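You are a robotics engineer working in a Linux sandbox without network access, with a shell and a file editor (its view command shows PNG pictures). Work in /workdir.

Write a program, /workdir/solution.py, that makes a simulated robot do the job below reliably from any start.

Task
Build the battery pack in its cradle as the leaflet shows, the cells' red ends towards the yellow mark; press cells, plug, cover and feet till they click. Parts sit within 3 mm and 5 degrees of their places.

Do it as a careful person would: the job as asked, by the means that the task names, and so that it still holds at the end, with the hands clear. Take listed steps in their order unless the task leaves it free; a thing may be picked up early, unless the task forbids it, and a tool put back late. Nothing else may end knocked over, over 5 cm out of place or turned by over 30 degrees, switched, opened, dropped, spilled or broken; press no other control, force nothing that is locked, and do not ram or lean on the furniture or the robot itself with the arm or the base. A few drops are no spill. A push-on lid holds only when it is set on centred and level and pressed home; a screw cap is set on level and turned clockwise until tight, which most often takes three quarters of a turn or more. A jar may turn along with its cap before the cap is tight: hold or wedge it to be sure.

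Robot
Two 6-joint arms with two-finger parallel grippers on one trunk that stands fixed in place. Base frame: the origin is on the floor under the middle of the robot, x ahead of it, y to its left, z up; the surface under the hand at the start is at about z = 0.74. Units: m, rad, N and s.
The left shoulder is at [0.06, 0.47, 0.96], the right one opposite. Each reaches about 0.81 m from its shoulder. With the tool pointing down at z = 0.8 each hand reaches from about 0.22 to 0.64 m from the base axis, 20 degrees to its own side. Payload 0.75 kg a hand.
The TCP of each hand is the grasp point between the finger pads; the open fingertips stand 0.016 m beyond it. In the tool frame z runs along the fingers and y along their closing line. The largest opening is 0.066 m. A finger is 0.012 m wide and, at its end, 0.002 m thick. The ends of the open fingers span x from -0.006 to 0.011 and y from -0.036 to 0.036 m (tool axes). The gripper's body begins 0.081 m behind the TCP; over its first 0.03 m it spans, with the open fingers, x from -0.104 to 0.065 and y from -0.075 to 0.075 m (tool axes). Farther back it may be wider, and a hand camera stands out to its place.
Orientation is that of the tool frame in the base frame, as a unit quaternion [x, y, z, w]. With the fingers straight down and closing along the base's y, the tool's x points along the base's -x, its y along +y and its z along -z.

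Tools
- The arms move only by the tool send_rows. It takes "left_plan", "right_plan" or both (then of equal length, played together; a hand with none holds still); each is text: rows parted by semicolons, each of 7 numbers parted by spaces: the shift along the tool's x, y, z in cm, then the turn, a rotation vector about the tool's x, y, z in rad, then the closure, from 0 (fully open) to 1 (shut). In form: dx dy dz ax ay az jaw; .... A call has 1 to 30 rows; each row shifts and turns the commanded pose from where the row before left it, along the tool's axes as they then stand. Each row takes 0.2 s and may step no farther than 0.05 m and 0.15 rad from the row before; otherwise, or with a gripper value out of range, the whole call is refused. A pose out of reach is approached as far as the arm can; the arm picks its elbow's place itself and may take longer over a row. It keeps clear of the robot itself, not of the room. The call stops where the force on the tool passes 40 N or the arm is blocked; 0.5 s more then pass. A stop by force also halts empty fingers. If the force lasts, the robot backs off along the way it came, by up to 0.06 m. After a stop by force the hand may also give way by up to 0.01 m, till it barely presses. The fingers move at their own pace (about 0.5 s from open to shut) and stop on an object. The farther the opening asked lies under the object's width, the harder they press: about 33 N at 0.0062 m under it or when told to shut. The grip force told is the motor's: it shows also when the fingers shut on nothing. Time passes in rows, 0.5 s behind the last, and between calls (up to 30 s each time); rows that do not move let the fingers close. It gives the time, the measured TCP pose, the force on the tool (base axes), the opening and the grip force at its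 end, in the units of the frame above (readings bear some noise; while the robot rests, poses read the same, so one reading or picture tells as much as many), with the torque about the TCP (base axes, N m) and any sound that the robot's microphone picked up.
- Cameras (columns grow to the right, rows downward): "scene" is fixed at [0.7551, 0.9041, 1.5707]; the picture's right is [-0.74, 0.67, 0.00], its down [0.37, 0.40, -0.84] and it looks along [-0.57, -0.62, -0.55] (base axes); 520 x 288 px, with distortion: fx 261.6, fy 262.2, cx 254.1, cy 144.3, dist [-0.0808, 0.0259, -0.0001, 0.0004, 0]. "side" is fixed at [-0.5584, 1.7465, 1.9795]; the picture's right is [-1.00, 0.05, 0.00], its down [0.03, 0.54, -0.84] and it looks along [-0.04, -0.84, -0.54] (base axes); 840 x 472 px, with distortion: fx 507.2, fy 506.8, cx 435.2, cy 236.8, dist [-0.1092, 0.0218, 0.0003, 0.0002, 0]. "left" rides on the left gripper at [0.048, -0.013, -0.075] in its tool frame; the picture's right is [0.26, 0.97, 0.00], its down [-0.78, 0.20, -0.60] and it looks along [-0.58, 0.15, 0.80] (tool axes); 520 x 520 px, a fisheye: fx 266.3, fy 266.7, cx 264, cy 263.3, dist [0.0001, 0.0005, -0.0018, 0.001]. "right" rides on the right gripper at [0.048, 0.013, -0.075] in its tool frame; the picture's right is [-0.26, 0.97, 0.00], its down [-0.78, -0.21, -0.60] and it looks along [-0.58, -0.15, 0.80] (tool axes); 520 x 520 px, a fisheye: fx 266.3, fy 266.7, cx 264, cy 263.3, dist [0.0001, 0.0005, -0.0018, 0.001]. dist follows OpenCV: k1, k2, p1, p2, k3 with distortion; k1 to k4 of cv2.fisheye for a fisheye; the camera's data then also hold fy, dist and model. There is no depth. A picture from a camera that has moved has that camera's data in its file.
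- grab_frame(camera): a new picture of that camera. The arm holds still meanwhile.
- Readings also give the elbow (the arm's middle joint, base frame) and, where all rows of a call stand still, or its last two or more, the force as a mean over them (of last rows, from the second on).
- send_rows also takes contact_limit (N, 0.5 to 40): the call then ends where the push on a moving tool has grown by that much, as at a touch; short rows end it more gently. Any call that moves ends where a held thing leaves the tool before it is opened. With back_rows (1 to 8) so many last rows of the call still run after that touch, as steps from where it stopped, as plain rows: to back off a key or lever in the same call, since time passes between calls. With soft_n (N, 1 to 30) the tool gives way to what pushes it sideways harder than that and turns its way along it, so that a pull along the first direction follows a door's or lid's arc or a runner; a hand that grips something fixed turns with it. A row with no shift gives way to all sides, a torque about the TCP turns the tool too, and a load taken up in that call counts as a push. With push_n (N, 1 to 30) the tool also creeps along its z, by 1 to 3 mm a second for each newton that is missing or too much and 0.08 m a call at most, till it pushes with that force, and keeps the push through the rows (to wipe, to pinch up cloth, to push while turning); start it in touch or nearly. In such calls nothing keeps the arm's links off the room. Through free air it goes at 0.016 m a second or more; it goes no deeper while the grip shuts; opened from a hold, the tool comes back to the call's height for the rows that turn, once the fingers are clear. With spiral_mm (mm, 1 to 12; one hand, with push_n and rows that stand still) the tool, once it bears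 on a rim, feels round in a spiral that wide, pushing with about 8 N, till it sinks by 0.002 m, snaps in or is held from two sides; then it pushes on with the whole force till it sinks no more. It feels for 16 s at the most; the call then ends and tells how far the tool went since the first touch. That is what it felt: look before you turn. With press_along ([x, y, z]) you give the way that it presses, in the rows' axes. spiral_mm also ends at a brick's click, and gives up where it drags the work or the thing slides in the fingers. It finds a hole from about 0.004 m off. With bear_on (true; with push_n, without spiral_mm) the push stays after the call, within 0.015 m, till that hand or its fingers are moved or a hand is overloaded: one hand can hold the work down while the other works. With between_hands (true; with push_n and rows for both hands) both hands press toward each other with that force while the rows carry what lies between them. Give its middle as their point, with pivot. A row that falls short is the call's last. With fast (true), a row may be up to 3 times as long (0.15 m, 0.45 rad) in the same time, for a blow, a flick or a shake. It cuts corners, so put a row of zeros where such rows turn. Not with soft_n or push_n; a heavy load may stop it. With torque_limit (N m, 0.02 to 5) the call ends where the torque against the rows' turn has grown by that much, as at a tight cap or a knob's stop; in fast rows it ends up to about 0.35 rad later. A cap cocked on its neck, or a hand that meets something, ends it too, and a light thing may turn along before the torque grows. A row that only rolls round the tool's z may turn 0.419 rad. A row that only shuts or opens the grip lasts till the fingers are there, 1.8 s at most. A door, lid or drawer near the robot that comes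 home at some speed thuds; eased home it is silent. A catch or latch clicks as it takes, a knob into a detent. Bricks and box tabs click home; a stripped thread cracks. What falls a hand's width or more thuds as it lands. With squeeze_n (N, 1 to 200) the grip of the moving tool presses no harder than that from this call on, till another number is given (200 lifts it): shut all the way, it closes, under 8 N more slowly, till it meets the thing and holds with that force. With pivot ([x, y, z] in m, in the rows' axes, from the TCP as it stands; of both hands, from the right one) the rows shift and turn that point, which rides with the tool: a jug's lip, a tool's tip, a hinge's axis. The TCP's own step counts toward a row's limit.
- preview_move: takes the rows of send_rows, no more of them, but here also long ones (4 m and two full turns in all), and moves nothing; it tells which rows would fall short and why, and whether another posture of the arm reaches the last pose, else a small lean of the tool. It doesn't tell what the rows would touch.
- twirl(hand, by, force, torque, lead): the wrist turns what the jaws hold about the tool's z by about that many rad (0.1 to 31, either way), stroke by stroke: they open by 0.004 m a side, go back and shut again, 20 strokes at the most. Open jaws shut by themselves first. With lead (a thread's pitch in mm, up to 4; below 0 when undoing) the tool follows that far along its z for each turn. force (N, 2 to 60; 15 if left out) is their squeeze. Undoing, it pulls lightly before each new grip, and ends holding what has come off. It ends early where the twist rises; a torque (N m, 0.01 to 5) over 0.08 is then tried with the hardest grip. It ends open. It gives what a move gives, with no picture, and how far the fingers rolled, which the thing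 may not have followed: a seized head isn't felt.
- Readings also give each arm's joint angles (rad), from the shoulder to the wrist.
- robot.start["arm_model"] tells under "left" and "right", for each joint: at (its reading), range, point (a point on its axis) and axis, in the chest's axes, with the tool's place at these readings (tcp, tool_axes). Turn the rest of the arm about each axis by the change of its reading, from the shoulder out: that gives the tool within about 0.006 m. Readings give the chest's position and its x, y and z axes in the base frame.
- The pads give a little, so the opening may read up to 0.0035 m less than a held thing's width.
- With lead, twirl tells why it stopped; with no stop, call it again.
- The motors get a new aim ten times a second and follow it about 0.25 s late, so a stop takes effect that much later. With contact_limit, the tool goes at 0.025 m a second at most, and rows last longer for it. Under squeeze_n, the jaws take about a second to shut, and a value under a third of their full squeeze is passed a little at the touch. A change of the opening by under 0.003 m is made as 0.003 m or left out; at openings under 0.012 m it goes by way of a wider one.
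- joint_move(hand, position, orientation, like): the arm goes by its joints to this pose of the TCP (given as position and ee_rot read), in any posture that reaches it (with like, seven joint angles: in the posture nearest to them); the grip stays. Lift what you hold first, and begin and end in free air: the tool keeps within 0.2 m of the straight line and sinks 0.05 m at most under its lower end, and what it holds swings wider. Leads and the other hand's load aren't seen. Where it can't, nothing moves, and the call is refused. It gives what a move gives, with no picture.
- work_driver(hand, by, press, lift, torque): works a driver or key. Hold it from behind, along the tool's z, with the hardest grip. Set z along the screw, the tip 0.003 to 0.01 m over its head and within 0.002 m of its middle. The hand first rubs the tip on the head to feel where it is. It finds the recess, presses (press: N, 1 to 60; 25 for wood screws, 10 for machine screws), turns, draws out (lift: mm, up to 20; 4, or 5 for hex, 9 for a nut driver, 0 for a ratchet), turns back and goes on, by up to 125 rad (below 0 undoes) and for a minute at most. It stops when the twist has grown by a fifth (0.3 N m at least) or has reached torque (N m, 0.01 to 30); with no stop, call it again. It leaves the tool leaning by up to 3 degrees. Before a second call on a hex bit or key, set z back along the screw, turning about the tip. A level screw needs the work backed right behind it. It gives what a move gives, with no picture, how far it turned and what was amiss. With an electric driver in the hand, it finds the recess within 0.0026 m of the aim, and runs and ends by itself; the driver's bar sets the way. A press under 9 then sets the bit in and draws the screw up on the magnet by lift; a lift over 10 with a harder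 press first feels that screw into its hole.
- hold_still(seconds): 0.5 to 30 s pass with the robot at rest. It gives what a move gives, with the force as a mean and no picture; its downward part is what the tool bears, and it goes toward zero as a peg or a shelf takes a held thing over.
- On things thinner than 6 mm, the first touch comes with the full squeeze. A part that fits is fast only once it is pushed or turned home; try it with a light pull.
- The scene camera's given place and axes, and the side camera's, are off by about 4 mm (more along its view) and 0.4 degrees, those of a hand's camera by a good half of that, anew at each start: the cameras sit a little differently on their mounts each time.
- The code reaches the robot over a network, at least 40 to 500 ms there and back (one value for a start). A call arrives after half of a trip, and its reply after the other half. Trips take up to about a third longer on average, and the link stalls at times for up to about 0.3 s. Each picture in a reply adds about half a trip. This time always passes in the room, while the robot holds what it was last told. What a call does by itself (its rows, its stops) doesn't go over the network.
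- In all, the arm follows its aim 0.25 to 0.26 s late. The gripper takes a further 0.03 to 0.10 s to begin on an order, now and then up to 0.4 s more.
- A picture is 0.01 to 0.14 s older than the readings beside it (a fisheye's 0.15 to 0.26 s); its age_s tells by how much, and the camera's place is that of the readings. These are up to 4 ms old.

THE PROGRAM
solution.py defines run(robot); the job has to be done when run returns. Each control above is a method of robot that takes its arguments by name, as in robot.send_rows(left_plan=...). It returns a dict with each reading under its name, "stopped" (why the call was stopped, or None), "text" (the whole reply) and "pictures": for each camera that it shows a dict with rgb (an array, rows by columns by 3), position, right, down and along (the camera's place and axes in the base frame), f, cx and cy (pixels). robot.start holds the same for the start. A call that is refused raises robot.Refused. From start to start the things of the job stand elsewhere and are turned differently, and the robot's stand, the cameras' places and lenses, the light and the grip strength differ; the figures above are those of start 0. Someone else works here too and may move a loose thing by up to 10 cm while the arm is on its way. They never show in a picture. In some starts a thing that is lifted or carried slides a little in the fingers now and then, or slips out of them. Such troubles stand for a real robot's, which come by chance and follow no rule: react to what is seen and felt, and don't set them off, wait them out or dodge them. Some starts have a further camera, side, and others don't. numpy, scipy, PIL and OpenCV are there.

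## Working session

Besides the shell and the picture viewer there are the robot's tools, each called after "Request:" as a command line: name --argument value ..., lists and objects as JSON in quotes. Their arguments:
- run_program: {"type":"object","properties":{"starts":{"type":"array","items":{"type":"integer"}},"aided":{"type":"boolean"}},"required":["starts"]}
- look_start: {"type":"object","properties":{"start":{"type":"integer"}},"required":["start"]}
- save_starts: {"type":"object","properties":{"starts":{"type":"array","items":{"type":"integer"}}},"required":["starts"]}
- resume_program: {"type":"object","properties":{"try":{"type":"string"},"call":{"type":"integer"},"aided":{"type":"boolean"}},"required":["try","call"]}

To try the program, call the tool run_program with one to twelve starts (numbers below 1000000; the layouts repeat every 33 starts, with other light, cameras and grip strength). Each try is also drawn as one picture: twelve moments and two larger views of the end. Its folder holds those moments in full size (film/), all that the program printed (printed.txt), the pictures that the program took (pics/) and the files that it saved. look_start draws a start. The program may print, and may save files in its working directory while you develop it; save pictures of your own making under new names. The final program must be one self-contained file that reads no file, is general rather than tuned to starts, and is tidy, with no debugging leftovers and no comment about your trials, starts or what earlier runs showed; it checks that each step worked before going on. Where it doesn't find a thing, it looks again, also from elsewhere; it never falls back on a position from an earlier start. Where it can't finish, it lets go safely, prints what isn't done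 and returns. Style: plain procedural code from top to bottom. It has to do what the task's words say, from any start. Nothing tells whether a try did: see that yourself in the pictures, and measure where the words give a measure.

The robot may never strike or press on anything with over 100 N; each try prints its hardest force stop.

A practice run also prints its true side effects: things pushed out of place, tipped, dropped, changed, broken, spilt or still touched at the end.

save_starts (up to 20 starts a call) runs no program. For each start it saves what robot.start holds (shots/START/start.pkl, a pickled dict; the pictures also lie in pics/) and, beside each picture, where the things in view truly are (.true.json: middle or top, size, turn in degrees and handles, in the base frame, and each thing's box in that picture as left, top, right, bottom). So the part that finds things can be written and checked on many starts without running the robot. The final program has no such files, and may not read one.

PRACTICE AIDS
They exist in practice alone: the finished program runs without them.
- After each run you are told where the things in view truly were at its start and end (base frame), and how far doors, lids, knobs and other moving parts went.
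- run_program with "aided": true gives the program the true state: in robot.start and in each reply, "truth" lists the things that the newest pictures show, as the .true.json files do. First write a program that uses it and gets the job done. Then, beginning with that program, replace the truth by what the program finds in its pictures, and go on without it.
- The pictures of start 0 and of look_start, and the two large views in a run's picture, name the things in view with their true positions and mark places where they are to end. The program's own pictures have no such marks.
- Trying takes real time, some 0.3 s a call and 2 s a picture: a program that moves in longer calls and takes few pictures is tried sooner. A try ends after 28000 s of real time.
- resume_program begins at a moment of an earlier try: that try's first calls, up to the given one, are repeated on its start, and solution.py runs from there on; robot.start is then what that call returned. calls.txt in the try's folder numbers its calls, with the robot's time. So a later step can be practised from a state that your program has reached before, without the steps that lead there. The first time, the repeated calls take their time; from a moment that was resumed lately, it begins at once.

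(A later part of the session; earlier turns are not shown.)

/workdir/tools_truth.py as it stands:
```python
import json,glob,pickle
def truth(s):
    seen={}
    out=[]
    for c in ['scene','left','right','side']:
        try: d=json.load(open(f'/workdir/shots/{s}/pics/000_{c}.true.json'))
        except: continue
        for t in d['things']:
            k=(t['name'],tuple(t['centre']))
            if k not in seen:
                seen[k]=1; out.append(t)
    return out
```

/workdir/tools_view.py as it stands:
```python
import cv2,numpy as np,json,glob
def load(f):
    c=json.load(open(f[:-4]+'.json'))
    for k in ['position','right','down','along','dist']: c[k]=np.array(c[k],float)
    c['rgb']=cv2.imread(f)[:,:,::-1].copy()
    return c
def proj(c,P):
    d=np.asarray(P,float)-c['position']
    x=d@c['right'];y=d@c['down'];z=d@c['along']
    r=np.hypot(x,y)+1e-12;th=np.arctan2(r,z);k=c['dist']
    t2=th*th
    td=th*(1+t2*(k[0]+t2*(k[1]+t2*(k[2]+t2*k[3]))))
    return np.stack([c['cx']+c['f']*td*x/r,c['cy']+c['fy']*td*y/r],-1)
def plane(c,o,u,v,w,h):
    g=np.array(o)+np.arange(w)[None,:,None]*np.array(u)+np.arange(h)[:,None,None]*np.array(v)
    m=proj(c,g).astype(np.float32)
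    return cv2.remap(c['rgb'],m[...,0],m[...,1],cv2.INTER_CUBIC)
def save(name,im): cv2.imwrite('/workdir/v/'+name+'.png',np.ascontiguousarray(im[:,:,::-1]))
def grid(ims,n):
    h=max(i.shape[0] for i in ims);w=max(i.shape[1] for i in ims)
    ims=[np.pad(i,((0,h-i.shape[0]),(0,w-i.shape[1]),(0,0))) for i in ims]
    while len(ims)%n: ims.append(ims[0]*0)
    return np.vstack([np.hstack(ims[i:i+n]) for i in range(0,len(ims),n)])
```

Request:
run_program --starts '[0]' --aided true

```text
start 0: the program ran to its end; ended at 76 s after 48 calls; force stops 0; side effects: none; picture: runs/007_start0/film.png
truly, at the start (base frame, m): battery shell middle [0.398, 0.11, 0.747], turned 3.0 degrees; protection board middle [0.388, -0.068, 0.753], turned -88.0 degrees; battery cell middle [0.566, -0.193, 0.749], turned 171.0 degrees; battery cell middle [0.542, -0.063, 0.754], turned -2.0 degrees; battery cell middle [0.565, -0.127, 0.749], turned -102.0 degrees; battery cell middle [0.43, -0.151, 0.752], turned -153.0 degrees; battery cell middle [0.303, -0.258, 0.749], turned -77.0 degrees; battery cell middle [0.411, -0.024, 0.749], turned -66.0 degrees; plug block middle [0.549, -0.521, 0.748], turned -95.0 degrees; battery cover middle [0.41, -0.347, 0.75], turned -86.0 degrees; rubber foot middle [0.436, -0.083, 0.746], turned -33.0 degrees; rubber foot middle [0.541, -0.271, 0.746], turned -122.0 degrees; cell holder middle [0.349, -0.07, 0.745], turned -88.0 degrees; leaflet middle [0.734, -0.189, 0.873], turned -87.0 degrees; dusty fan middle [0.447, -0.57, 0.746], turned -78.0 degrees; laptop drive middle [0.492, 0.275, 0.795], turned -125.0 degrees
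truly, at the end (base frame, m): battery shell middle [0.462, 0.098, 0.747], turned 4.0 degrees; protection board middle [0.352, -0.088, 0.753], turned -94.0 degrees; battery cell middle [0.566, -0.193, 0.749], turned 171.0 degrees; battery cell middle [0.542, -0.063, 0.754], turned -2.0 degrees; battery cell middle [0.565, -0.127, 0.749], turned -102.0 degrees; battery cell middle [0.43, -0.151, 0.752], turned -153.0 degrees; battery cell middle [0.303, -0.258, 0.749], turned -77.0 degrees; battery cell middle [0.401, -0.026, 0.749], turned -88.0 degrees; plug block middle [0.549, -0.521, 0.748], turned -95.0 degrees; battery cover middle [0.41, -0.347, 0.75], turned -86.0 degrees; rubber foot middle [0.436, -0.083, 0.746], turned -33.0 degrees; rubber foot middle [0.541, -0.271, 0.746], turned -122.0 degrees; leaflet middle [0.734, -0.189, 0.873], turned -87.0 degrees; cell holder middle [0.314, -0.085, 0.745], turned -94.0 degrees; laptop drive middle [0.492, 0.275, 0.795], turned -125.0 degrees; green network lead middle [0.466, 0.415, 0.743]
.23] None [2.2, -1.9, 3.3]
go left [0.4   0.11  0.785] err mm [-3.9 -2.2  4.4] [-0.46  0.   -0.11] None [-8.3, 8.0, 0.4]
go left [0.47  0.11  0.785] err mm [-2.7 -1.6  5. ] [-0.46  0.23 -0.11] None [-11.2, 10.1, 1.9]
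go left [0.52  0.11  0.785] err mm [-1.  -1.2  3.4] [-0.46  0.34  0.  ] None [-14.5, 11.2, 1.5]
go left [0.4  0.11 0.85] err mm [ -1.9   1.1 -11.9] [0.65 1.13 0.49] None [11.1, -11.0, -2.6]
go left [0.32  0.11  0.785] err mm [ 0.2  3.4 -8.6] [ 0.81  0.81 -0.08] None [6.5, -8.9, -5.8]
go left [0.4   0.11  0.785] err mm [-2.2 -1.   3.7] [-0.57 -0.08 -0.16] None [-8.2, 8.8, 1.6]
go left [0.48  0.11  0.785] err mm [-3.1  0.   0.3] [-0.49 -0.   -0.  ] None [-10.2, 10.6, 1.5]
go left [0.4 0.2 0.9] err mm [-0.3 -2.  -8.6] [ 0.23  1.03 -0.69] None [9.5, -7.2, -3.0]
go left [0.3  0.35 1.  ] err mm [ 2.8 -3.2 -2.3] [-0.46  0.46 -0.23] None [7.7, -3.4, 1.8]
go right [ 0.55 -0.52  0.85] err mm [-4.6  4.9  2.3] [0.46 0.46 0.  ] None [-12.3, 1.6, 1.0]
go right [ 0.549 -0.521  0.785] err mm [2.3 3.3 7.9] [ 0.46 -0.34  0.  ] None [4.1, -0.1, 3.5]
go right [ 0.549 -0.521  0.785] err mm [2.  3.1 3. ] [ 0.68 -0.37 -0.27] None [-6.3, 0.3, 3.1]
go right [ 0.549 -0.521  0.785] err mm [0.9 2.7 1. ] [ 0.75 -0.27 -0.24] None [-9.4, 0.7, 1.9]
go right [ 0.549 -0.521  0.785] err mm [0.8 2.6 0.7] [ 0.69 -0.23  0.34] None [-9.6, 0.9, 2.1]
go right [ 0.549 -0.521  0.785] err mm [0.1 2.6 0.9] [0.64 0.11 0.2 ] None [-8.2, -0.2, 2.1]
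go right [ 0.549 -0.521  0.785] err mm [0.1 1.9 0.6] [0.39 0.26 0.24] None [1.1, 0.4, 2.2]
go right [ 0.549 -0.521  0.8  ] err mm [ -4.1   2.8 -13.8] [ 0.8   1.38 -0.46] None [0.0, 0.5, -4.1]
go right [ 0.42 -0.42  0.79] err mm [-0.6 -0.9 -8.7] [ 0.34  1.15 -0.11] None [9.4, 0.8, -4.2]
go right [ 0.42 -0.28  0.79] err mm [ 1.2 -1.4  2.5] [ 0.34 -0.46 -0.11] None [-8.6, -4.4, 0.1]
go right [ 0.541 -0.271  0.78 ] err mm [-0.6  0.   3. ] [ 0.11 -0.34  0.  ] None [-13.3, -3.9, 1.1]
go right [ 0.5  -0.2   0.82] err mm [ -1.4  -1.5 -16.2] [-0.69  1.15  0.  ] None [8.9, 4.7, -5.0]
go right [ 0.5  -0.2   0.79] err mm [3.3 1.8 7.2] [ 0.34 -0.46  0.  ] None [3.4, 0.9, 3.3]
go right [0.5 0.  0.8] err mm [ -0.3 -57.7  -1. ] [-0.23 -0.11  0.11] None [-11.2, -9.5, 1.1]
go right [ 0.4  -0.04  0.79] err mm [ -2.  -63.4 -19.9] [-1.72  1.15 -0.11] None [10.5, 9.6, -4.3]
go right [ 0.39 -0.07  0.79] err mm [ -3.3 -60.3 -15.3] [-1.13  0.81 -0.32] None [9.0, 10.0, -5.4]
go right [ 0.5 -0.1  0.9] err mm [ -2.8 -58.3  -0.2] [ 0.11 -0.46  0.46] None [-13.4, -9.6, -1.6]
```

```bash
cd /workdir; python3 - <<'E'
import sys; sys.path.insert(0,'/workdir')
from tools_view import *
fs=sorted(glob.glob('/workdir/runs/007_start0/pics/*left.png'))[1:]
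save('a',grid([load(f)['rgb'] for f in fs],4))
fs=sorted(glob.glob('/workdir/runs/007_start0/pics/*right.png'))[1:]
save('b',grid([load(f)['rgb'][:390] for f in fs],4))
E
```

```text
(no output)
```

View /workdir/v/a.png

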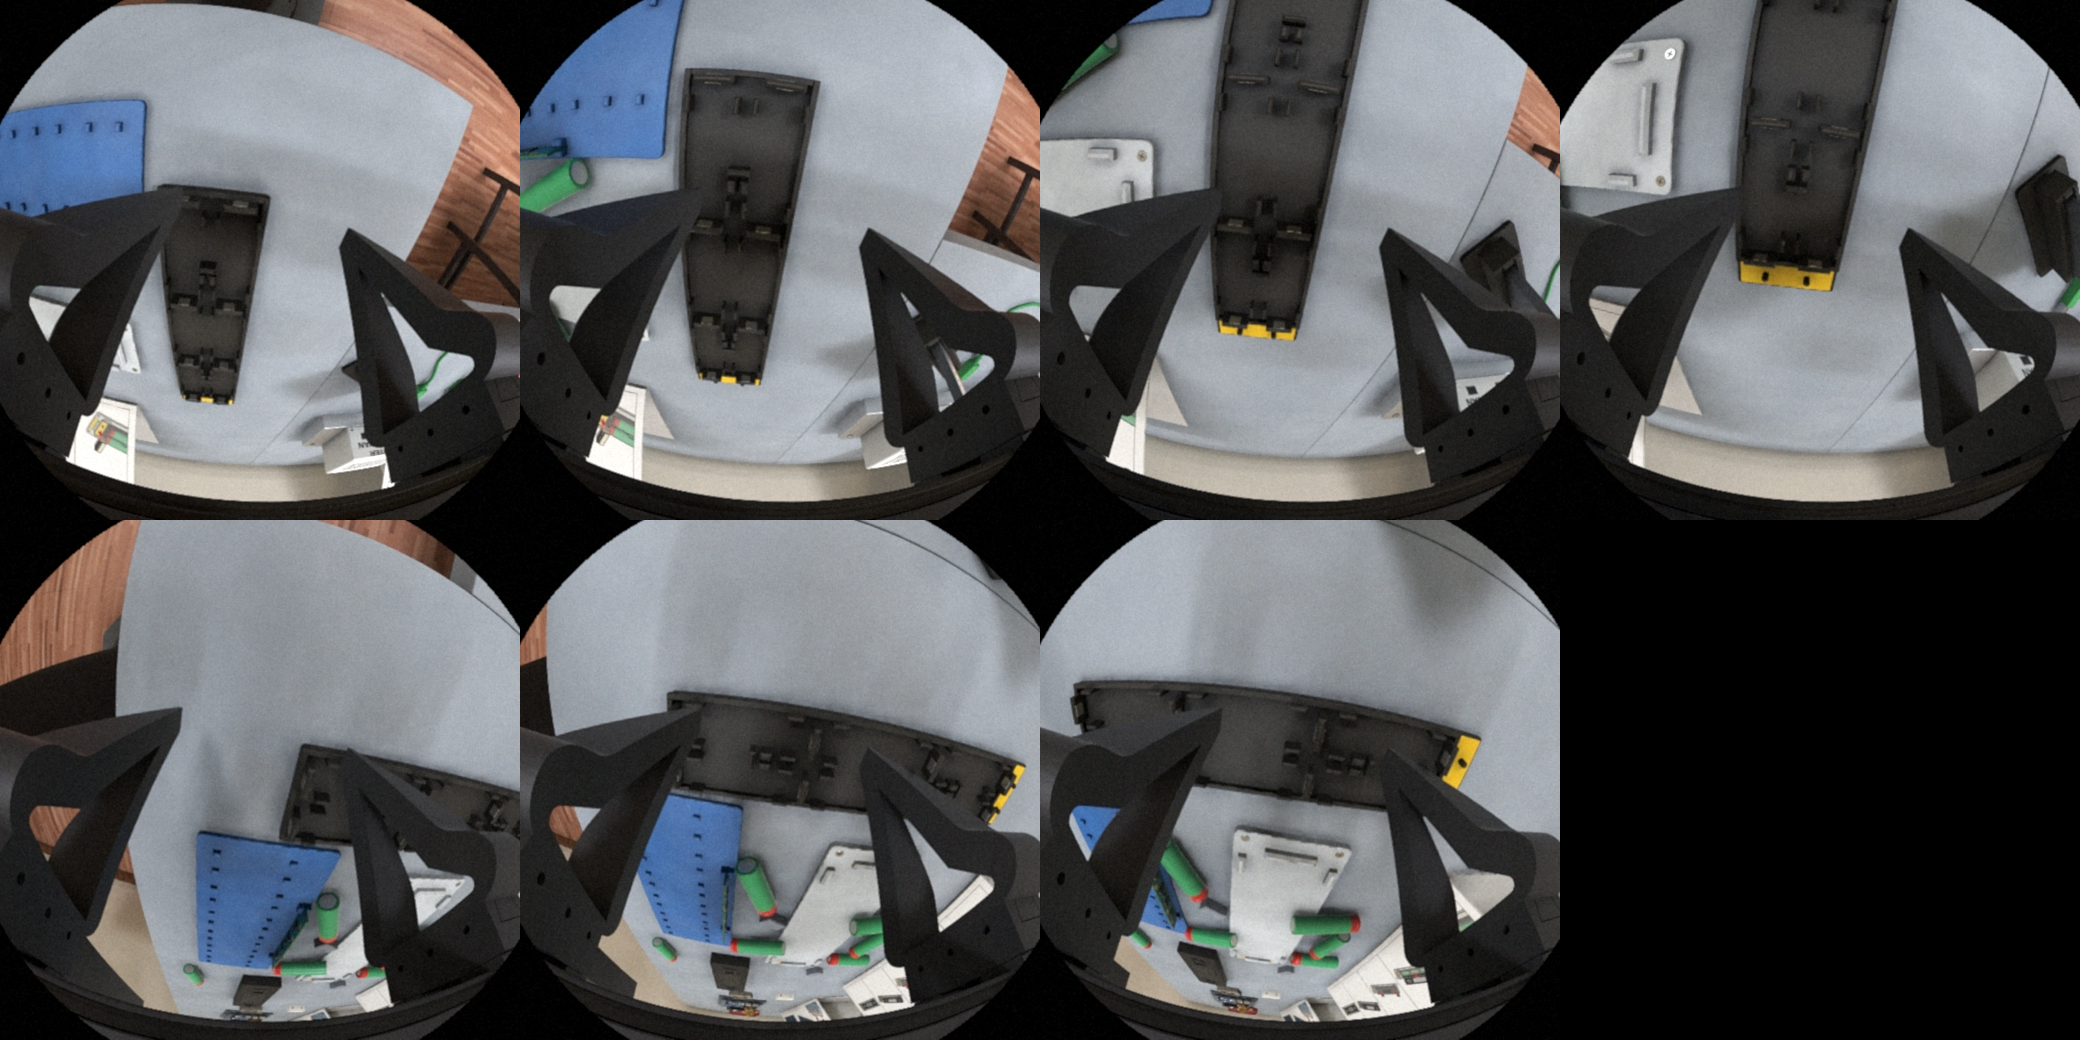

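View /workdir/v/b.png

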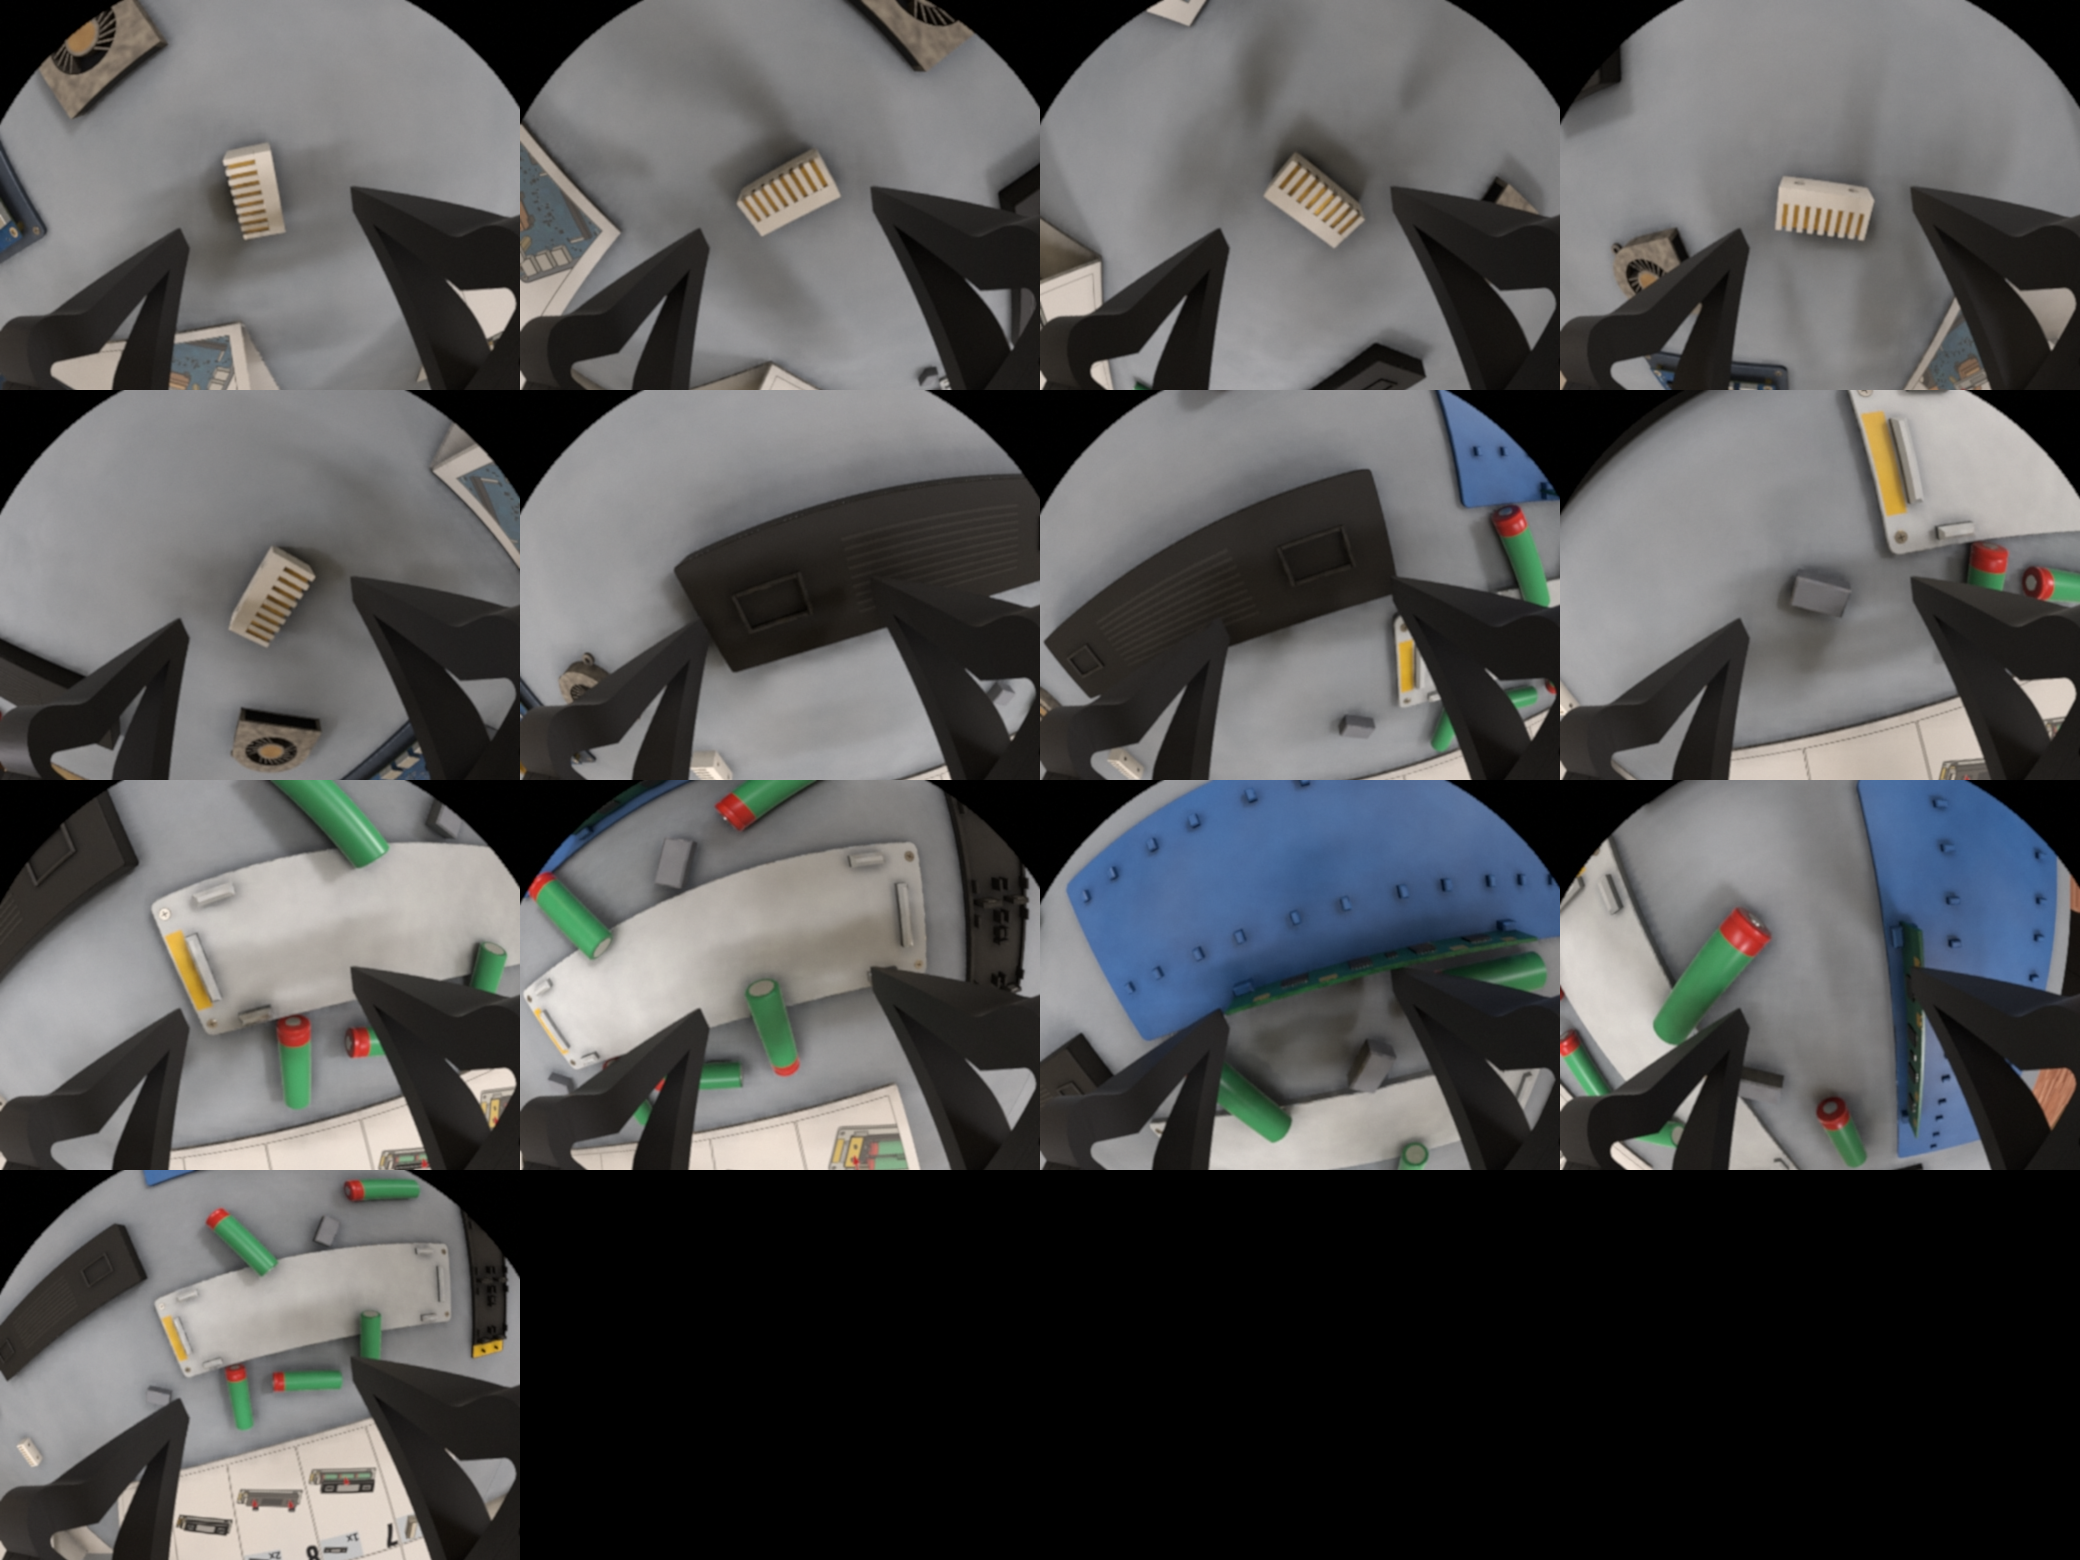

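```bash
cd /workdir
cat > kin.py <<'E'
import numpy as np
from scipy.spatial.transform import Rotation as Rot
DOWN=np.diag([-1.,1,-1])
def rx(a): c,s=np.cos(a),np.sin(a); return np.array([[1,0,0],[0,c,-s],[0,s,c]])
def ry(a): c,s=np.cos(a),np.sin(a); return np.array([[c,0,s],[0,1,0],[-s,0,c]])
def rz(a): c,s=np.cos(a),np.sin(a); return np.array([[c,-s,0],[s,c,0],[0,0,1]])
R0=ry(-np.pi/2)@DOWN
UP,BEND,FORE,HAND=0.30585,0.19595,0.3,0.1998
def sh(h): return np.array([0.06,0.47 if h=='left' else -0.47,0.96])
def fk(h,q,jac=False):
    # q in right-arm convention: yaw, shoulder, elbow, roll, pitch, roll
    S=sh(h);A=rz(q[0]);E=S+A@ry(q[1]+BEND)@[0,0,UP];B=A@ry(q[1]+q[2]-np.pi/2);W=E+B[:,0]*FORE
    C=B@rx(q[3]);D=C@ry(q[4]);R=D@rx(q[5])@R0;p=W+R[:,2]*HAND
    if not jac: return p,R
    ax=[A[:,2],A[:,1],A[:,1],B[:,0],C[:,1],D[:,0]];pt=[S,S,E,W,W,W]
    J=np.array([np.r_[np.cross(a,p-o),a] for a,o in zip(ax,pt)]).T
    return p,R,J
def ik(h,p,R):
    w=p-R[:,2]*HAND-sh(h);q0=np.arctan2(w[1],w[0]);r=np.hypot(w[0],w[1]);d=np.linalg.norm(w)
    c=(d*d-UP*UP-FORE*FORE)/(2*UP*FORE)
    if abs(c)>1: return None
    e=np.arccos(c);a=np.arctan2(r,w[2])-np.arctan2(FORE*np.sin(e),UP+FORE*np.cos(e))
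    q1=a-BEND;q2=e+BEND
    M=(rz(q0)@ry(q1+q2-np.pi/2)).T@R@R0.T
    q4=np.arccos(np.clip(M[0,0],-1,1));q3=np.arctan2(M[1,0],-M[2,0]);q5=np.arctan2(M[0,1],M[0,2])
    return np.array([q0,q1,q2,q3,q4,q5])
def qread(h,r):
    a=np.array(r[h+'_joint angles'])[[0,1,3,4,5,6]]
    return a*([-1,1,1,-1,1,-1] if h=='left' else 1)
E
python3 - <<'E'
import sys; sys.path.insert(0,'/workdir')
from kin import *
import pickle
for s in range(4):
  d=pickle.load(open(f'/workdir/shots/{s}/start.pkl','rb'))
  for h in ['left','right']:
    q=qread(h,d);p,R=fk(h,q)
    Rm=Rot.from_quat(d[h+'_ee_rot']).as_matrix()
    print(np.round((p-d[h+'_position'])*1000,1),np.round(Rot.from_matrix(R@Rm.T).as_rotvec(),4),np.round(ik(h,np.array(d[h+'_position']),Rm)-q,4), d['chest position'])
E
cat > solution.py <<'E'
import numpy as np, pickle, sys
sys.path.insert(0,'/workdir')
from kin import *
def run(robot):
    st={'r':robot.start}
    log=[]
    def pose(h):
        r=st['r']; return np.array(r[h+'_position']),Rot.from_quat(r[h+'_ee_rot']).as_matrix()
    cmd={h:pose(h) for h in ('left','right')}
    def go(h,p,R,jaw=0,tag='',extra=0,**kw):
        p=np.array(p,float)
        p0,R0=cmd[h]
        rv=Rot.from_matrix(R0.T@R).as_rotvec()
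        n=int(max(1,np.ceil(np.linalg.norm(p-p0)/0.04),np.ceil(np.linalg.norm(rv)/0.14)))
        rows=[];Rc=R0
        for i in range(n):
            d=Rc.T@(p-p0)/n*100
            rows.append(' '.join('%.5f'%v for v in [*d,*(rv/n),jaw]))
            Rc=Rc@Rot.from_rotvec(rv/n).as_matrix()
        rows+=['0 0 0 0 0 0 %f'%jaw]*extra
        r=robot.send_rows(**{h+'_plan':'; '.join(rows)},**kw)
        cmd[h]=(p,R)
        st['r']={**st['r'],**r}
        log.append((tag,h,p,R,{k:v for k,v in r.items() if k not in('pictures','truth')}))
        return r
    go('left',[0.3,0.35,1.0],DOWN)
    h='right'
    P=np.array([0.46,-0.12,0.86]);R=rz(np.pi/2)@DOWN
    go(h,P,R,tag='to')
    for i in range(6): go(h,P,R,tag='still')
    q0=ik(h,P,R)
    for j in range(6):
        for d in [0.06,0.06,0.06,0.05,0.04,0.03,0.02,0.01,0,0,0,0.005,0.01,0.015,0.02,0.025,0.03,0.035,0.04,0]:
            q=q0.copy();q[j]-=d
            go(h,*fk(h,q),tag='j%d'%j)
    pickle.dump(log,open('log.pkl','wb'))
E
```

```text
[-0.4 -0.2 -0.4] [ 0.0008  0.0006 -0.002 ] [ 0.0008 -0.0005 -0.0004  0.0002 -0.0001 -0.0011] [-0.0001, 0.0001, 0.9601]
[-0.1  0.3  0.5] [ 0.0017 -0.0005  0.002 ] [-0.0002  0.0008  0.0006 -0.0013 -0.0002  0.0019] [-0.0001, 0.0001, 0.9601]
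[-0.1  0.2  0.4] [ 0.0009  0.0012 -0.002 ] [-0.0003 -0.0002  0.0016  0.0004 -0.0028 -0.0023] [0.0001, -0.0001, 0.9602]
[-0.2  0.   0.2] [-0.0005  0.0012  0.    ] [-0.0002 -0.0004  0.0012 -0.0006 -0.0019 -0.0002] [0.0001, -0.0001, 0.9602]
[ 0.  -0.1  0.2] [ 0.      0.0015 -0.002 ] [-0.0004 -0.0009  0.0019  0.0009 -0.0021 -0.0026] [-0.0, 0.0, 0.96]
[-0.5 -0.1  0.1] [-0.0016  0.0006  0.002 ] [-0.0009  0.0004 -0.0004  0.0005 -0.0016  0.0011] [-0.0, 0.0, 0.96]
[-0.5 -0.1 -0.3] [ 0.0013  0.0036 -0.001 ] [-0.0001 -0.0017  0.0018  0.0022 -0.0032 -0.0007] [-0.0, -0.0, 0.96]
[ 0.1  0.1 -0.4] [-0.0001  0.0006 -0.    ] [ 0.0001 -0.0008 -0.0003 -0.0004  0.0007  0.0001] [-0.0, -0.0, 0.96]
```

Request:
run_program --starts '[0,1]'

```text
start 0: the program ran to its end; ended at 151 s after 128 calls; force stops 0; side effects: none; picture: runs/008_start0/film.png
truly, at the start (base frame, m): battery shell middle [0.398, 0.11, 0.747], turned 3.0 degrees; protection board middle [0.388, -0.068, 0.753], turned -88.0 degrees; battery cell middle [0.566, -0.193, 0.749], turned 171.0 degrees; battery cell middle [0.542, -0.063, 0.754], turned -2.0 degrees; battery cell middle [0.565, -0.127, 0.749], turned -102.0 degrees; battery cell middle [0.43, -0.151, 0.752], turned -153.0 degrees; battery cell middle [0.303, -0.258, 0.749], turned -77.0 degrees; battery cell middle [0.411, -0.024, 0.749], turned -66.0 degrees; plug block middle [0.549, -0.521, 0.748], turned -95.0 degrees; battery cover middle [0.41, -0.347, 0.75], turned -86.0 degrees; rubber foot middle [0.436, -0.083, 0.746], turned -33.0 degrees; rubber foot middle [0.541, -0.271, 0.746], turned -122.0 degrees; cell holder middle [0.349, -0.07, 0.745], turned -88.0 degrees; leaflet middle [0.734, -0.189, 0.873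], turned -87.0 degrees; dusty fan middle [0.447, -0.57, 0.746], turned -78.0 degrees; laptop drive middle [0.492, 0.275, 0.795], turned -125.0 degrees
truly, at the end (base frame, m): battery shell middle [0.398, 0.11, 0.747], turned 3.0 degrees; protection board middle [0.388, -0.068, 0.753], turned -88.0 degrees; battery cell middle [0.566, -0.193, 0.749], turned 171.0 degrees; battery cell middle [0.542, -0.063, 0.754], turned -2.0 degrees; battery cell middle [0.565, -0.127, 0.749], turned -102.0 degrees; battery cell middle [0.43, -0.151, 0.752], turned -153.0 degrees; battery cell middle [0.303, -0.258, 0.749], turned -77.0 degrees; battery cell middle [0.411, -0.024, 0.749], turned -66.0 degrees; plug block middle [0.549, -0.521, 0.748], turned -95.0 degrees; battery cover middle [0.41, -0.347, 0.75], turned -86.0 degrees; rubber foot middle [0.436, -0.083, 0.746], turned -33.0 degrees; rubber foot middle [0.541, -0.271, 0.746], turned -122.0 degrees; cell holder middle [0.349, -0.07, 0.745], turned -88.0 degrees; leaflet middle [0.734, -0.189, 0.873], turned -87.0 degrees; laptop drive middle [0.492, 0.275, 0.795], turned -125.0 degrees; green network lead middle [0.466, 0.415, 0.743]

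start 1: the program ran to its end; ended at 106 s after 128 calls; force stops 0; side effects: none; picture: runs/008_start1/film.png
truly, at the start (base frame, m): battery shell middle [0.51, 0.307, 0.747], turned 8.0 degrees; protection board middle [0.389, 0.042, 0.753], turned -89.0 degrees; battery cell middle [0.474, 0.083, 0.755], turned 110.0 degrees; battery cell middle [0.34, 0.169, 0.752], turned -127.0 degrees; battery cell middle [0.48, -0.012, 0.755], turned -127.0 degrees; battery cell middle [0.546, 0.081, 0.753], turned 151.0 degrees; battery cell middle [0.345, -0.312, 0.749], turned -49.0 degrees; battery cell middle [0.344, -0.059, 0.753], turned -179.0 degrees; plug block middle [0.665, -0.259, 0.748], turned -136.0 degrees; battery cover middle [0.441, -0.163, 0.75], turned -3.0 degrees; rubber foot middle [0.429, -0.07, 0.746], turned 1.0 degrees; rubber foot middle [0.584, -0.056, 0.746], turned -75.0 degrees; cell holder middle [0.35, 0.041, 0.745], turned -89.0 degrees; laptop drive middle [0.492, 0.425, 0.795], turned -125.0 degrees; dusty fan middle [0.447, -0.42, 0.746], turned -78.0 degrees; drive holder middle [0.492, 0.425, 0.753], turned -125.0 degrees
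truly, at the end (base frame, m): battery shell middle [0.51, 0.307, 0.747], turned 8.0 degrees; protection board middle [0.389, 0.042, 0.753], turned -89.0 degrees; battery cell middle [0.474, 0.083, 0.755], turned 110.0 degrees; battery cell middle [0.34, 0.169, 0.752], turned -127.0 degrees; battery cell middle [0.48, -0.012, 0.755], turned -127.0 degrees; battery cell middle [0.546, 0.081, 0.753], turned 151.0 degrees; battery cell middle [0.345, -0.312, 0.749], turned -49.0 degrees; battery cell middle [0.344, -0.059, 0.753], turned -179.0 degrees; plug block middle [0.665, -0.259, 0.748], turned -136.0 degrees; battery cover middle [0.441, -0.163, 0.75], turned -3.0 degrees; rubber foot middle [0.429, -0.07, 0.746], turned 1.0 degrees; cell holder middle [0.35, 0.041, 0.745], turned -89.0 degrees; laptop drive middle [0.492, 0.425, 0.795], turned -125.0 degrees; leaflet middle [0.732, 0.019, 0.873], turned -83.0 degrees; dusty fan middle [0.447, -0.42, 0.746], turned -78.0 degrees; drive holder middle [0.492, 0.425, 0.753], turned -125.0 degrees
```

```bash
cd /workdir; ls runs/008_start0; python3 - <<'E'
import sys; sys.path.insert(0,'/workdir')
from kin import *
import pickle
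np.set_printoptions(linewidth=200,suppress=True,precision=1)
import matplotlib; matplotlib.use('Agg'); import matplotlib.pyplot as plt
E
python3 - <<'E'
import sys; sys.path.insert(0,'/workdir')
from kin import *
import pickle
np.set_printoptions(linewidth=200,suppress=True,precision=1)
log=pickle.load(open('/workdir/runs/008_start0/log.pkl','rb'))
q0=None
for tag,h,p,R,r in log[1:]:
    qc=ik(h,p,R)
    if q0 is None: q0=qc
    pm=np.array(r[h+'_position']);Rm=Rot.from_quat(r[h+'_ee_rot']).as_matrix()
    q=qread(h,r);J=fk(h,q,True)[2]
    tau=J.T@np.r_[r[h+'_wrist_force'],r[h+'_wrist_torque']]
    if tag[0]=='j':
        j=int(tag[1]); print(tag,'%.0f:%.0f/%.2f'%((qc-q0)[j]*1000,(q-q0)[j]*1000,tau[j]),end=' ' if True else '\n')
    else: print(tag,r['t'],(q-qc)*1000,(pm-p)*1000,np.round(tau,2).tolist())
E
```

```text
calls.txt
film
film.png
log.pkl
pics
printed.txt
solution.py
to 6.1 [-1.8 -7.4  4.7 -5.   1.2  4. ] [ 0.3 -2.1  1.8] [0.35, 2.31, 5.07, 0.09, 3.15, 0.03]
still 7.2 [-1.8 -2.4 -2.3 -5.   4.2 -0. ] [ 1.4 -1.4  1.8] [-0.17, 1.68, 4.32, -0.15, 2.77, -0.03]
still 8.4 [-1.8 -2.4 -2.3 -5.   4.2 -0. ] [ 1.4 -1.3  1.9] [0.05, -0.4, 0.69, -0.04, 0.83, -0.0]
still 9.5 [-1.8 -2.4 -2.3 -5.   4.2 -0. ] [ 1.4 -1.3  1.7] [0.23, -0.46, 0.38, -0.03, 0.6, -0.02]
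still 10.7 [-1.8 -2.4 -2.3 -5.   4.2 -0. ] [ 1.4 -1.3  1.6] [0.04, -0.4, 0.59, -0.06, 0.78, -0.01]
still 11.8 [-1.8 -2.4 -2.3 -5.   4.2 -0. ] [ 1.4 -1.4  1.4] [-0.05, -0.63, 0.3, -0.09, 0.6, -0.01]
still 12.9 [-1.8 -0.4 -2.3 -3.   4.2 -0. ] [ 1.4 -1.4  1.3] [-0.25, -0.37, 0.64, -0.11, 0.78, 0.01]
j0 -60:-58/-0.25 j0 -60:-59/0.05 j0 -60:-59/-0.07 j0 -50:-54/-0.15 j0 -40:-45/-0.28 j0 -30:-37/-0.44 j0 -20:-26/-0.12 j0 -10:-16/-0.08 j0 -0:-7/0.13 j0 -0:-5/0.06 j0 -0:-5/-0.22 j0 -5:-5/-0.22 j0 -10:-9/0.52 j0 -15:-12/0.04 j0 -20:-19/0.62 j0 -25:-24/-0.44 j0 -30:-30/0.17 j0 -35:-33/0.15 j0 -40:-37/-0.04 j0 -0:-3/0.38 j1 -60:-19/2.16 j1 -60:-21/2.05 j1 -60:-21/2.03 j1 -50:-23/1.03 j1 -40:-23/-0.79 j1 -30:-23/-1.69 j1 -20:-23/0.45 j1 -10:-17/-0.50 j1 0:-5/-0.12 j1 0:-5/-0.17 j1 0:-5/-0.06 j1 -5:-5/-0.12 j1 -10:-5/2.18 j1 -15:-5/1.21 j1 -20:-5/0.25 j1 -25:-5/2.87 j1 -30:-5/0.28 j1 -35:-5/-0.45 j1 -40:-9/-0.90 j1 0:-7/-0.04 j2 -60:-59/4.63 j2 -60:-65/4.24 j2 -60:-66/3.78 j2 -50:-63/-1.69 j2 -40:-52/-1.82 j2 -30:-38/-1.24 j2 -20:-26/-0.66 j2 -10:-12/-2.52 j2 0:-7/-2.62 j2 0:-5/-2.25 j2 0:-4/-1.82 j2 -5:-4/2.08 j2 -10:-5/2.54 j2 -15:-10/4.51 j2 -20:-17/4.20 j2 -25:-26/4.62 j2 -30:-28/3.01 j2 -35:-28/3.87 j2 -40:-40/4.40 j2 0:-16/-1.96 j3 -60:-58/0.10 j3 -60:-61/-0.10 j3 -60:-65/0.03 j3 -50:-58/-0.10 j3 -40:-49/-0.05 j3 -30:-40/-0.26 j3 -20:-31/0.16 j3 -10:-21/-0.04 j3 -0:-9/-0.00 j3 -0:-9/-0.18 j3 -0:-9/-0.07 j3 -5:-9/-0.15 j3 -10:-14/-0.07 j3 -15:-19/-0.16 j3 -20:-24/0.01 j3 -25:-30/-0.06 j3 -30:-31/0.18 j3 -35:-35/-0.01 j3 -40:-40/0.08 j3 -0:-12/-0.30 j4 -60:-50/0.67 j4 -60:-50/0.86 j4 -60:-52/0.98 j4 -50:-52/-0.48 j4 -40:-43/-0.41 j4 -30:-29/1.01 j4 -20:-27/-2.15 j4 -10:-17/-0.87 j4 0:-6/-0.48 j4 0:-6/-0.47 j4 0:-5/-0.54 j4 -5:-5/0.55 j4 -10:-10/-1.46 j4 -15:-10/1.62 j4 -20:-15/0.31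 j4 -25:-17/1.34 j4 -30:-24/0.26 j4 -35:-27/0.86 j4 -40:-36/-0.15 j4 0:-8/-0.43 j5 -60:-50/-0.02 j5 -60:-52/0.01 j5 -60:-52/-0.05 j5 -50:-52/-0.03 j5 -40:-49/-0.03 j5 -30:-38/-0.03 j5 -20:-22/-0.06 j5 -10:-10/-0.06 j5 -0:-5/-0.06 j5 -0:-5/-0.04 j5 -0:-5/-0.05 j5 -5:-5/-0.07 j5 -10:-5/-0.04 j5 -15:-7/0.02 j5 -20:-14/0.03 j5 -25:-21/-0.00 j5 -30:-21/0.01 j5 -35:-29/0.00 j5 -40:-36/-0.02 j5 -0:-7/-0.05 Traceback (most recent call last):
  File "<stdin>", line 5, in <module>
ModuleNotFoundError: No module named 'matplotlib'
```

```bash
cd /workdir; python3 - <<'E'
import sys; sys.path.insert(0,'/workdir')
from kin import *
import pickle
np.set_printoptions(linewidth=200,suppress=True,precision=1)
for run in ['008_start0','008_start1']:
  log=pickle.load(open(f'/workdir/runs/{run}/log.pkl','rb'))
  q0=None;last=None
  for tag,h,p,R,r in log[1:]:
    qc=ik(h,p,R)
    if q0 is None: q0=qc
    pm=np.array(r[h+'_position']);Rm=Rot.from_quat(r[h+'_ee_rot']).as_matrix()
    q=ik(h,pm,Rm)
    if tag[0]=='j':
        if tag!=last: print('\n',tag,end=' ')
        last=tag
        j=int(tag[1]); print('%.0f:%.1f'%((qc-q0)[j]*1000,(q-q0)[j]*1000),end=' ')
    else: print(tag,r['t'],(q-qc)*1000,(pm-p)*1000)
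  print()
E
```

```text
to 6.1 [-1.1 -6.9  6.4 -6.2  0.1  6.3] [ 0.3 -2.1  1.8]
still 7.2 [-2.3 -3.3 -0.2 -4.   1.2  0.3] [ 1.4 -1.4  1.8]
still 8.4 [-2.1 -3.2 -0.8 -4.   1.7  0.4] [ 1.4 -1.3  1.9]
still 9.5 [-2.1 -2.9 -0.5 -4.   1.2  0.4] [ 1.4 -1.3  1.7]
still 10.7 [-2.1 -2.8 -0.4 -4.   0.9  0.4] [ 1.4 -1.3  1.6]
still 11.8 [-3.  -1.2 -2.7 -2.1  3.7 -1. ] [ 1.4 -1.4  1.4]
still 12.9 [-3.  -1.1 -2.5 -2.1  3.5 -1. ] [ 1.4 -1.4  1.3]

 j0 -60:-57.8 -60:-59.2 -60:-59.3 -50:-53.9 -40:-44.6 -30:-36.0 -20:-25.7 -10:-14.4 -0:-6.8 -0:-6.3 -0:-5.9 -5:-5.9 -10:-10.0 -15:-13.4 -20:-19.1 -25:-24.2 -30:-29.8 -35:-33.4 -40:-37.7 -0:-4.3 
 j1 -60:-21.4 -60:-23.2 -60:-23.3 -50:-23.7 -40:-23.9 -30:-25.0 -20:-23.6 -10:-17.9 0:-7.0 0:-6.8 0:-6.8 -5:-5.7 -10:-6.2 -15:-5.9 -20:-5.1 -25:-4.9 -30:-5.0 -35:-5.6 -40:-8.9 0:-8.1 
 j2 -60:-61.1 -60:-62.6 -60:-64.4 -50:-62.7 -40:-49.9 -30:-37.5 -20:-24.3 -10:-13.6 0:-5.6 0:-5.3 0:-5.9 -5:-4.2 -10:-5.8 -15:-10.9 -20:-17.0 -25:-25.7 -30:-27.3 -35:-29.3 -40:-42.3 0:-15.4 
 j3 -60:-55.9 -60:-60.1 -60:-64.4 -50:-56.1 -40:-49.9 -30:-37.4 -20:-31.2 -10:-20.8 -0:-8.2 -0:-8.3 -0:-8.3 -5:-8.3 -10:-12.5 -15:-18.7 -20:-25.1 -25:-29.2 -30:-31.3 -35:-35.6 -40:-39.8 -0:-12.8 
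 j4 -60:-51.0 -60:-50.1 -60:-49.8 -50:-49.6 -40:-44.7 -30:-31.2 -20:-27.3 -10:-19.6 0:-8.0 0:-5.4 0:-5.8 -5:-6.3 -10:-9.7 -15:-12.1 -20:-15.2 -25:-14.8 -30:-21.4 -35:-28.6 -40:-36.0 0:-8.1 
 j5 -60:-49.8 -60:-51.0 -60:-51.0 -50:-51.2 -40:-48.2 -30:-38.4 -20:-22.8 -10:-9.4 -0:-4.2 -0:-4.2 -0:-4.2 -5:-4.2 -10:-4.1 -15:-6.3 -20:-14.4 -25:-21.2 -30:-21.2 -35:-28.0 -40:-36.3 -0:-6.6 
to 4.9 [  2.1 -12.1   4.7   6.2   7.8   6. ] [-2.8  0.6  5.1]
still 5.7 [ 1.9 -9.9  0.6  6.2  9.7  5.8] [-2.3  0.9  5.1]
still 6.5 [  1.9 -11.6   4.1   4.3   5.8   6.4] [-2.1  0.6  5. ]
still 7.3 [  1.  -10.8   2.2   6.4   7.    5. ] [-1.9  0.7  5.1]
still 8.1 [  0.8 -10.2   1.1   6.4   7.5   4.7] [-1.7  0.7  5.1]
still 8.8 [ 0.8 -9.7  0.1  6.4  7.9  4.7] [-1.6  0.8  5.1]
still 9.7 [ 1.1 -9.4 -1.1  6.4  8.9  5. ] [-1.6  1.   5.3]

 j0 -60:-56.1 -60:-57.1 -60:-57.1 -50:-51.5 -40:-41.7 -30:-32.8 -20:-23.9 -10:-11.7 -0:-4.8 -0:-3.8 -0:-3.6 -5:-3.9 -10:-7.8 -15:-12.8 -20:-16.5 -25:-23.8 -30:-28.6 -35:-34.2 -40:-37.7 -0:-2.0 
 j1 -60:-24.1 -60:-25.4 -60:-25.4 -50:-25.6 -40:-27.6 -30:-26.0 -20:-25.5 -10:-25.3 0:-14.9 0:-13.5 0:-13.6 -5:-14.2 -10:-14.3 -15:-13.1 -20:-13.0 -25:-13.1 -30:-13.5 -35:-13.1 -40:-13.7 0:-13.8 
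 j2 -60:-53.3 -60:-54.7 -60:-55.5 -50:-56.3 -40:-51.2 -30:-27.8 -20:-20.0 -10:-16.3 0:-8.4 0:-6.4 0:-3.7 -5:-4.2 -10:-14.5 -15:-11.5 -20:-12.7 -25:-18.9 -30:-24.3 -35:-26.4 -40:-35.4 0:-8.1 
 j3 -60:-51.6 -60:-53.7 -60:-53.9 -50:-53.9 -40:-43.5 -30:-33.1 -20:-22.7 -10:-12.3 -0:-1.9 -0:-1.8 -0:-2.1 -5:-2.1 -10:-4.2 -15:-8.2 -20:-12.5 -25:-18.8 -30:-25.1 -35:-29.3 -40:-33.4 -0:-6.1 
 j4 -60:-55.7 -60:-58.1 -60:-55.7 -50:-53.6 -40:-46.0 -30:-38.0 -20:-27.6 -10:-15.8 0:-4.0 0:-1.6 0:-1.6 -5:-4.0 -10:-10.0 -15:-12.8 -20:-12.6 -25:-23.8 -30:-23.9 -35:-23.2 -40:-37.4 0:2.7 
 j5 -60:-53.1 -60:-57.0 -60:-57.0 -50:-48.8 -40:-46.5 -30:-34.6 -20:-19.1 -10:-15.2 -0:2.1 -0:2.2 -0:2.2 -5:-3.8 -10:-3.8 -15:-10.3 -20:-11.4 -25:-11.6 -30:-29.3 -35:-29.1 -40:-30.6 -0:-7.1 
```

```bash
cd /workdir
python3 - <<'E'
import sys; sys.path.insert(0,'/workdir')
from tools_view import *
from tools_truth import *
ims=[]
for s in range(33):
    acc=None
    for c in ['left','right']:
        C=load(f'/workdir/shots/{s}/pics/000_{c}.png')
        im=plane(C,[0.72,0.42,0.745],[0,-0.002,0],[-0.002,0,0],480,250)
        acc=im if acc is None else np.where((im.max(2)>acc.max(2))[...,None],im,acc)
    acc=acc.copy()
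    for y in np.arange(-0.5,0.41,0.1): cv2.line(acc,(int((0.42-y)/0.002),240),(int((0.42-y)/0.002),250),(255,255,0) if abs(y)>0.01 else (255,0,0))
    for x in np.arange(0.3,0.71,0.1): cv2.line(acc,(0,int((0.72-x)/0.002)),(10,int((0.72-x)/0.002)),(255,255,0))
    cv2.putText(acc,str(s),(15,20),0,0.7,(255,0,0),2)
    ims.append(acc)
save('a',grid(ims[12:],4))
E
```

```text
(no output)
```

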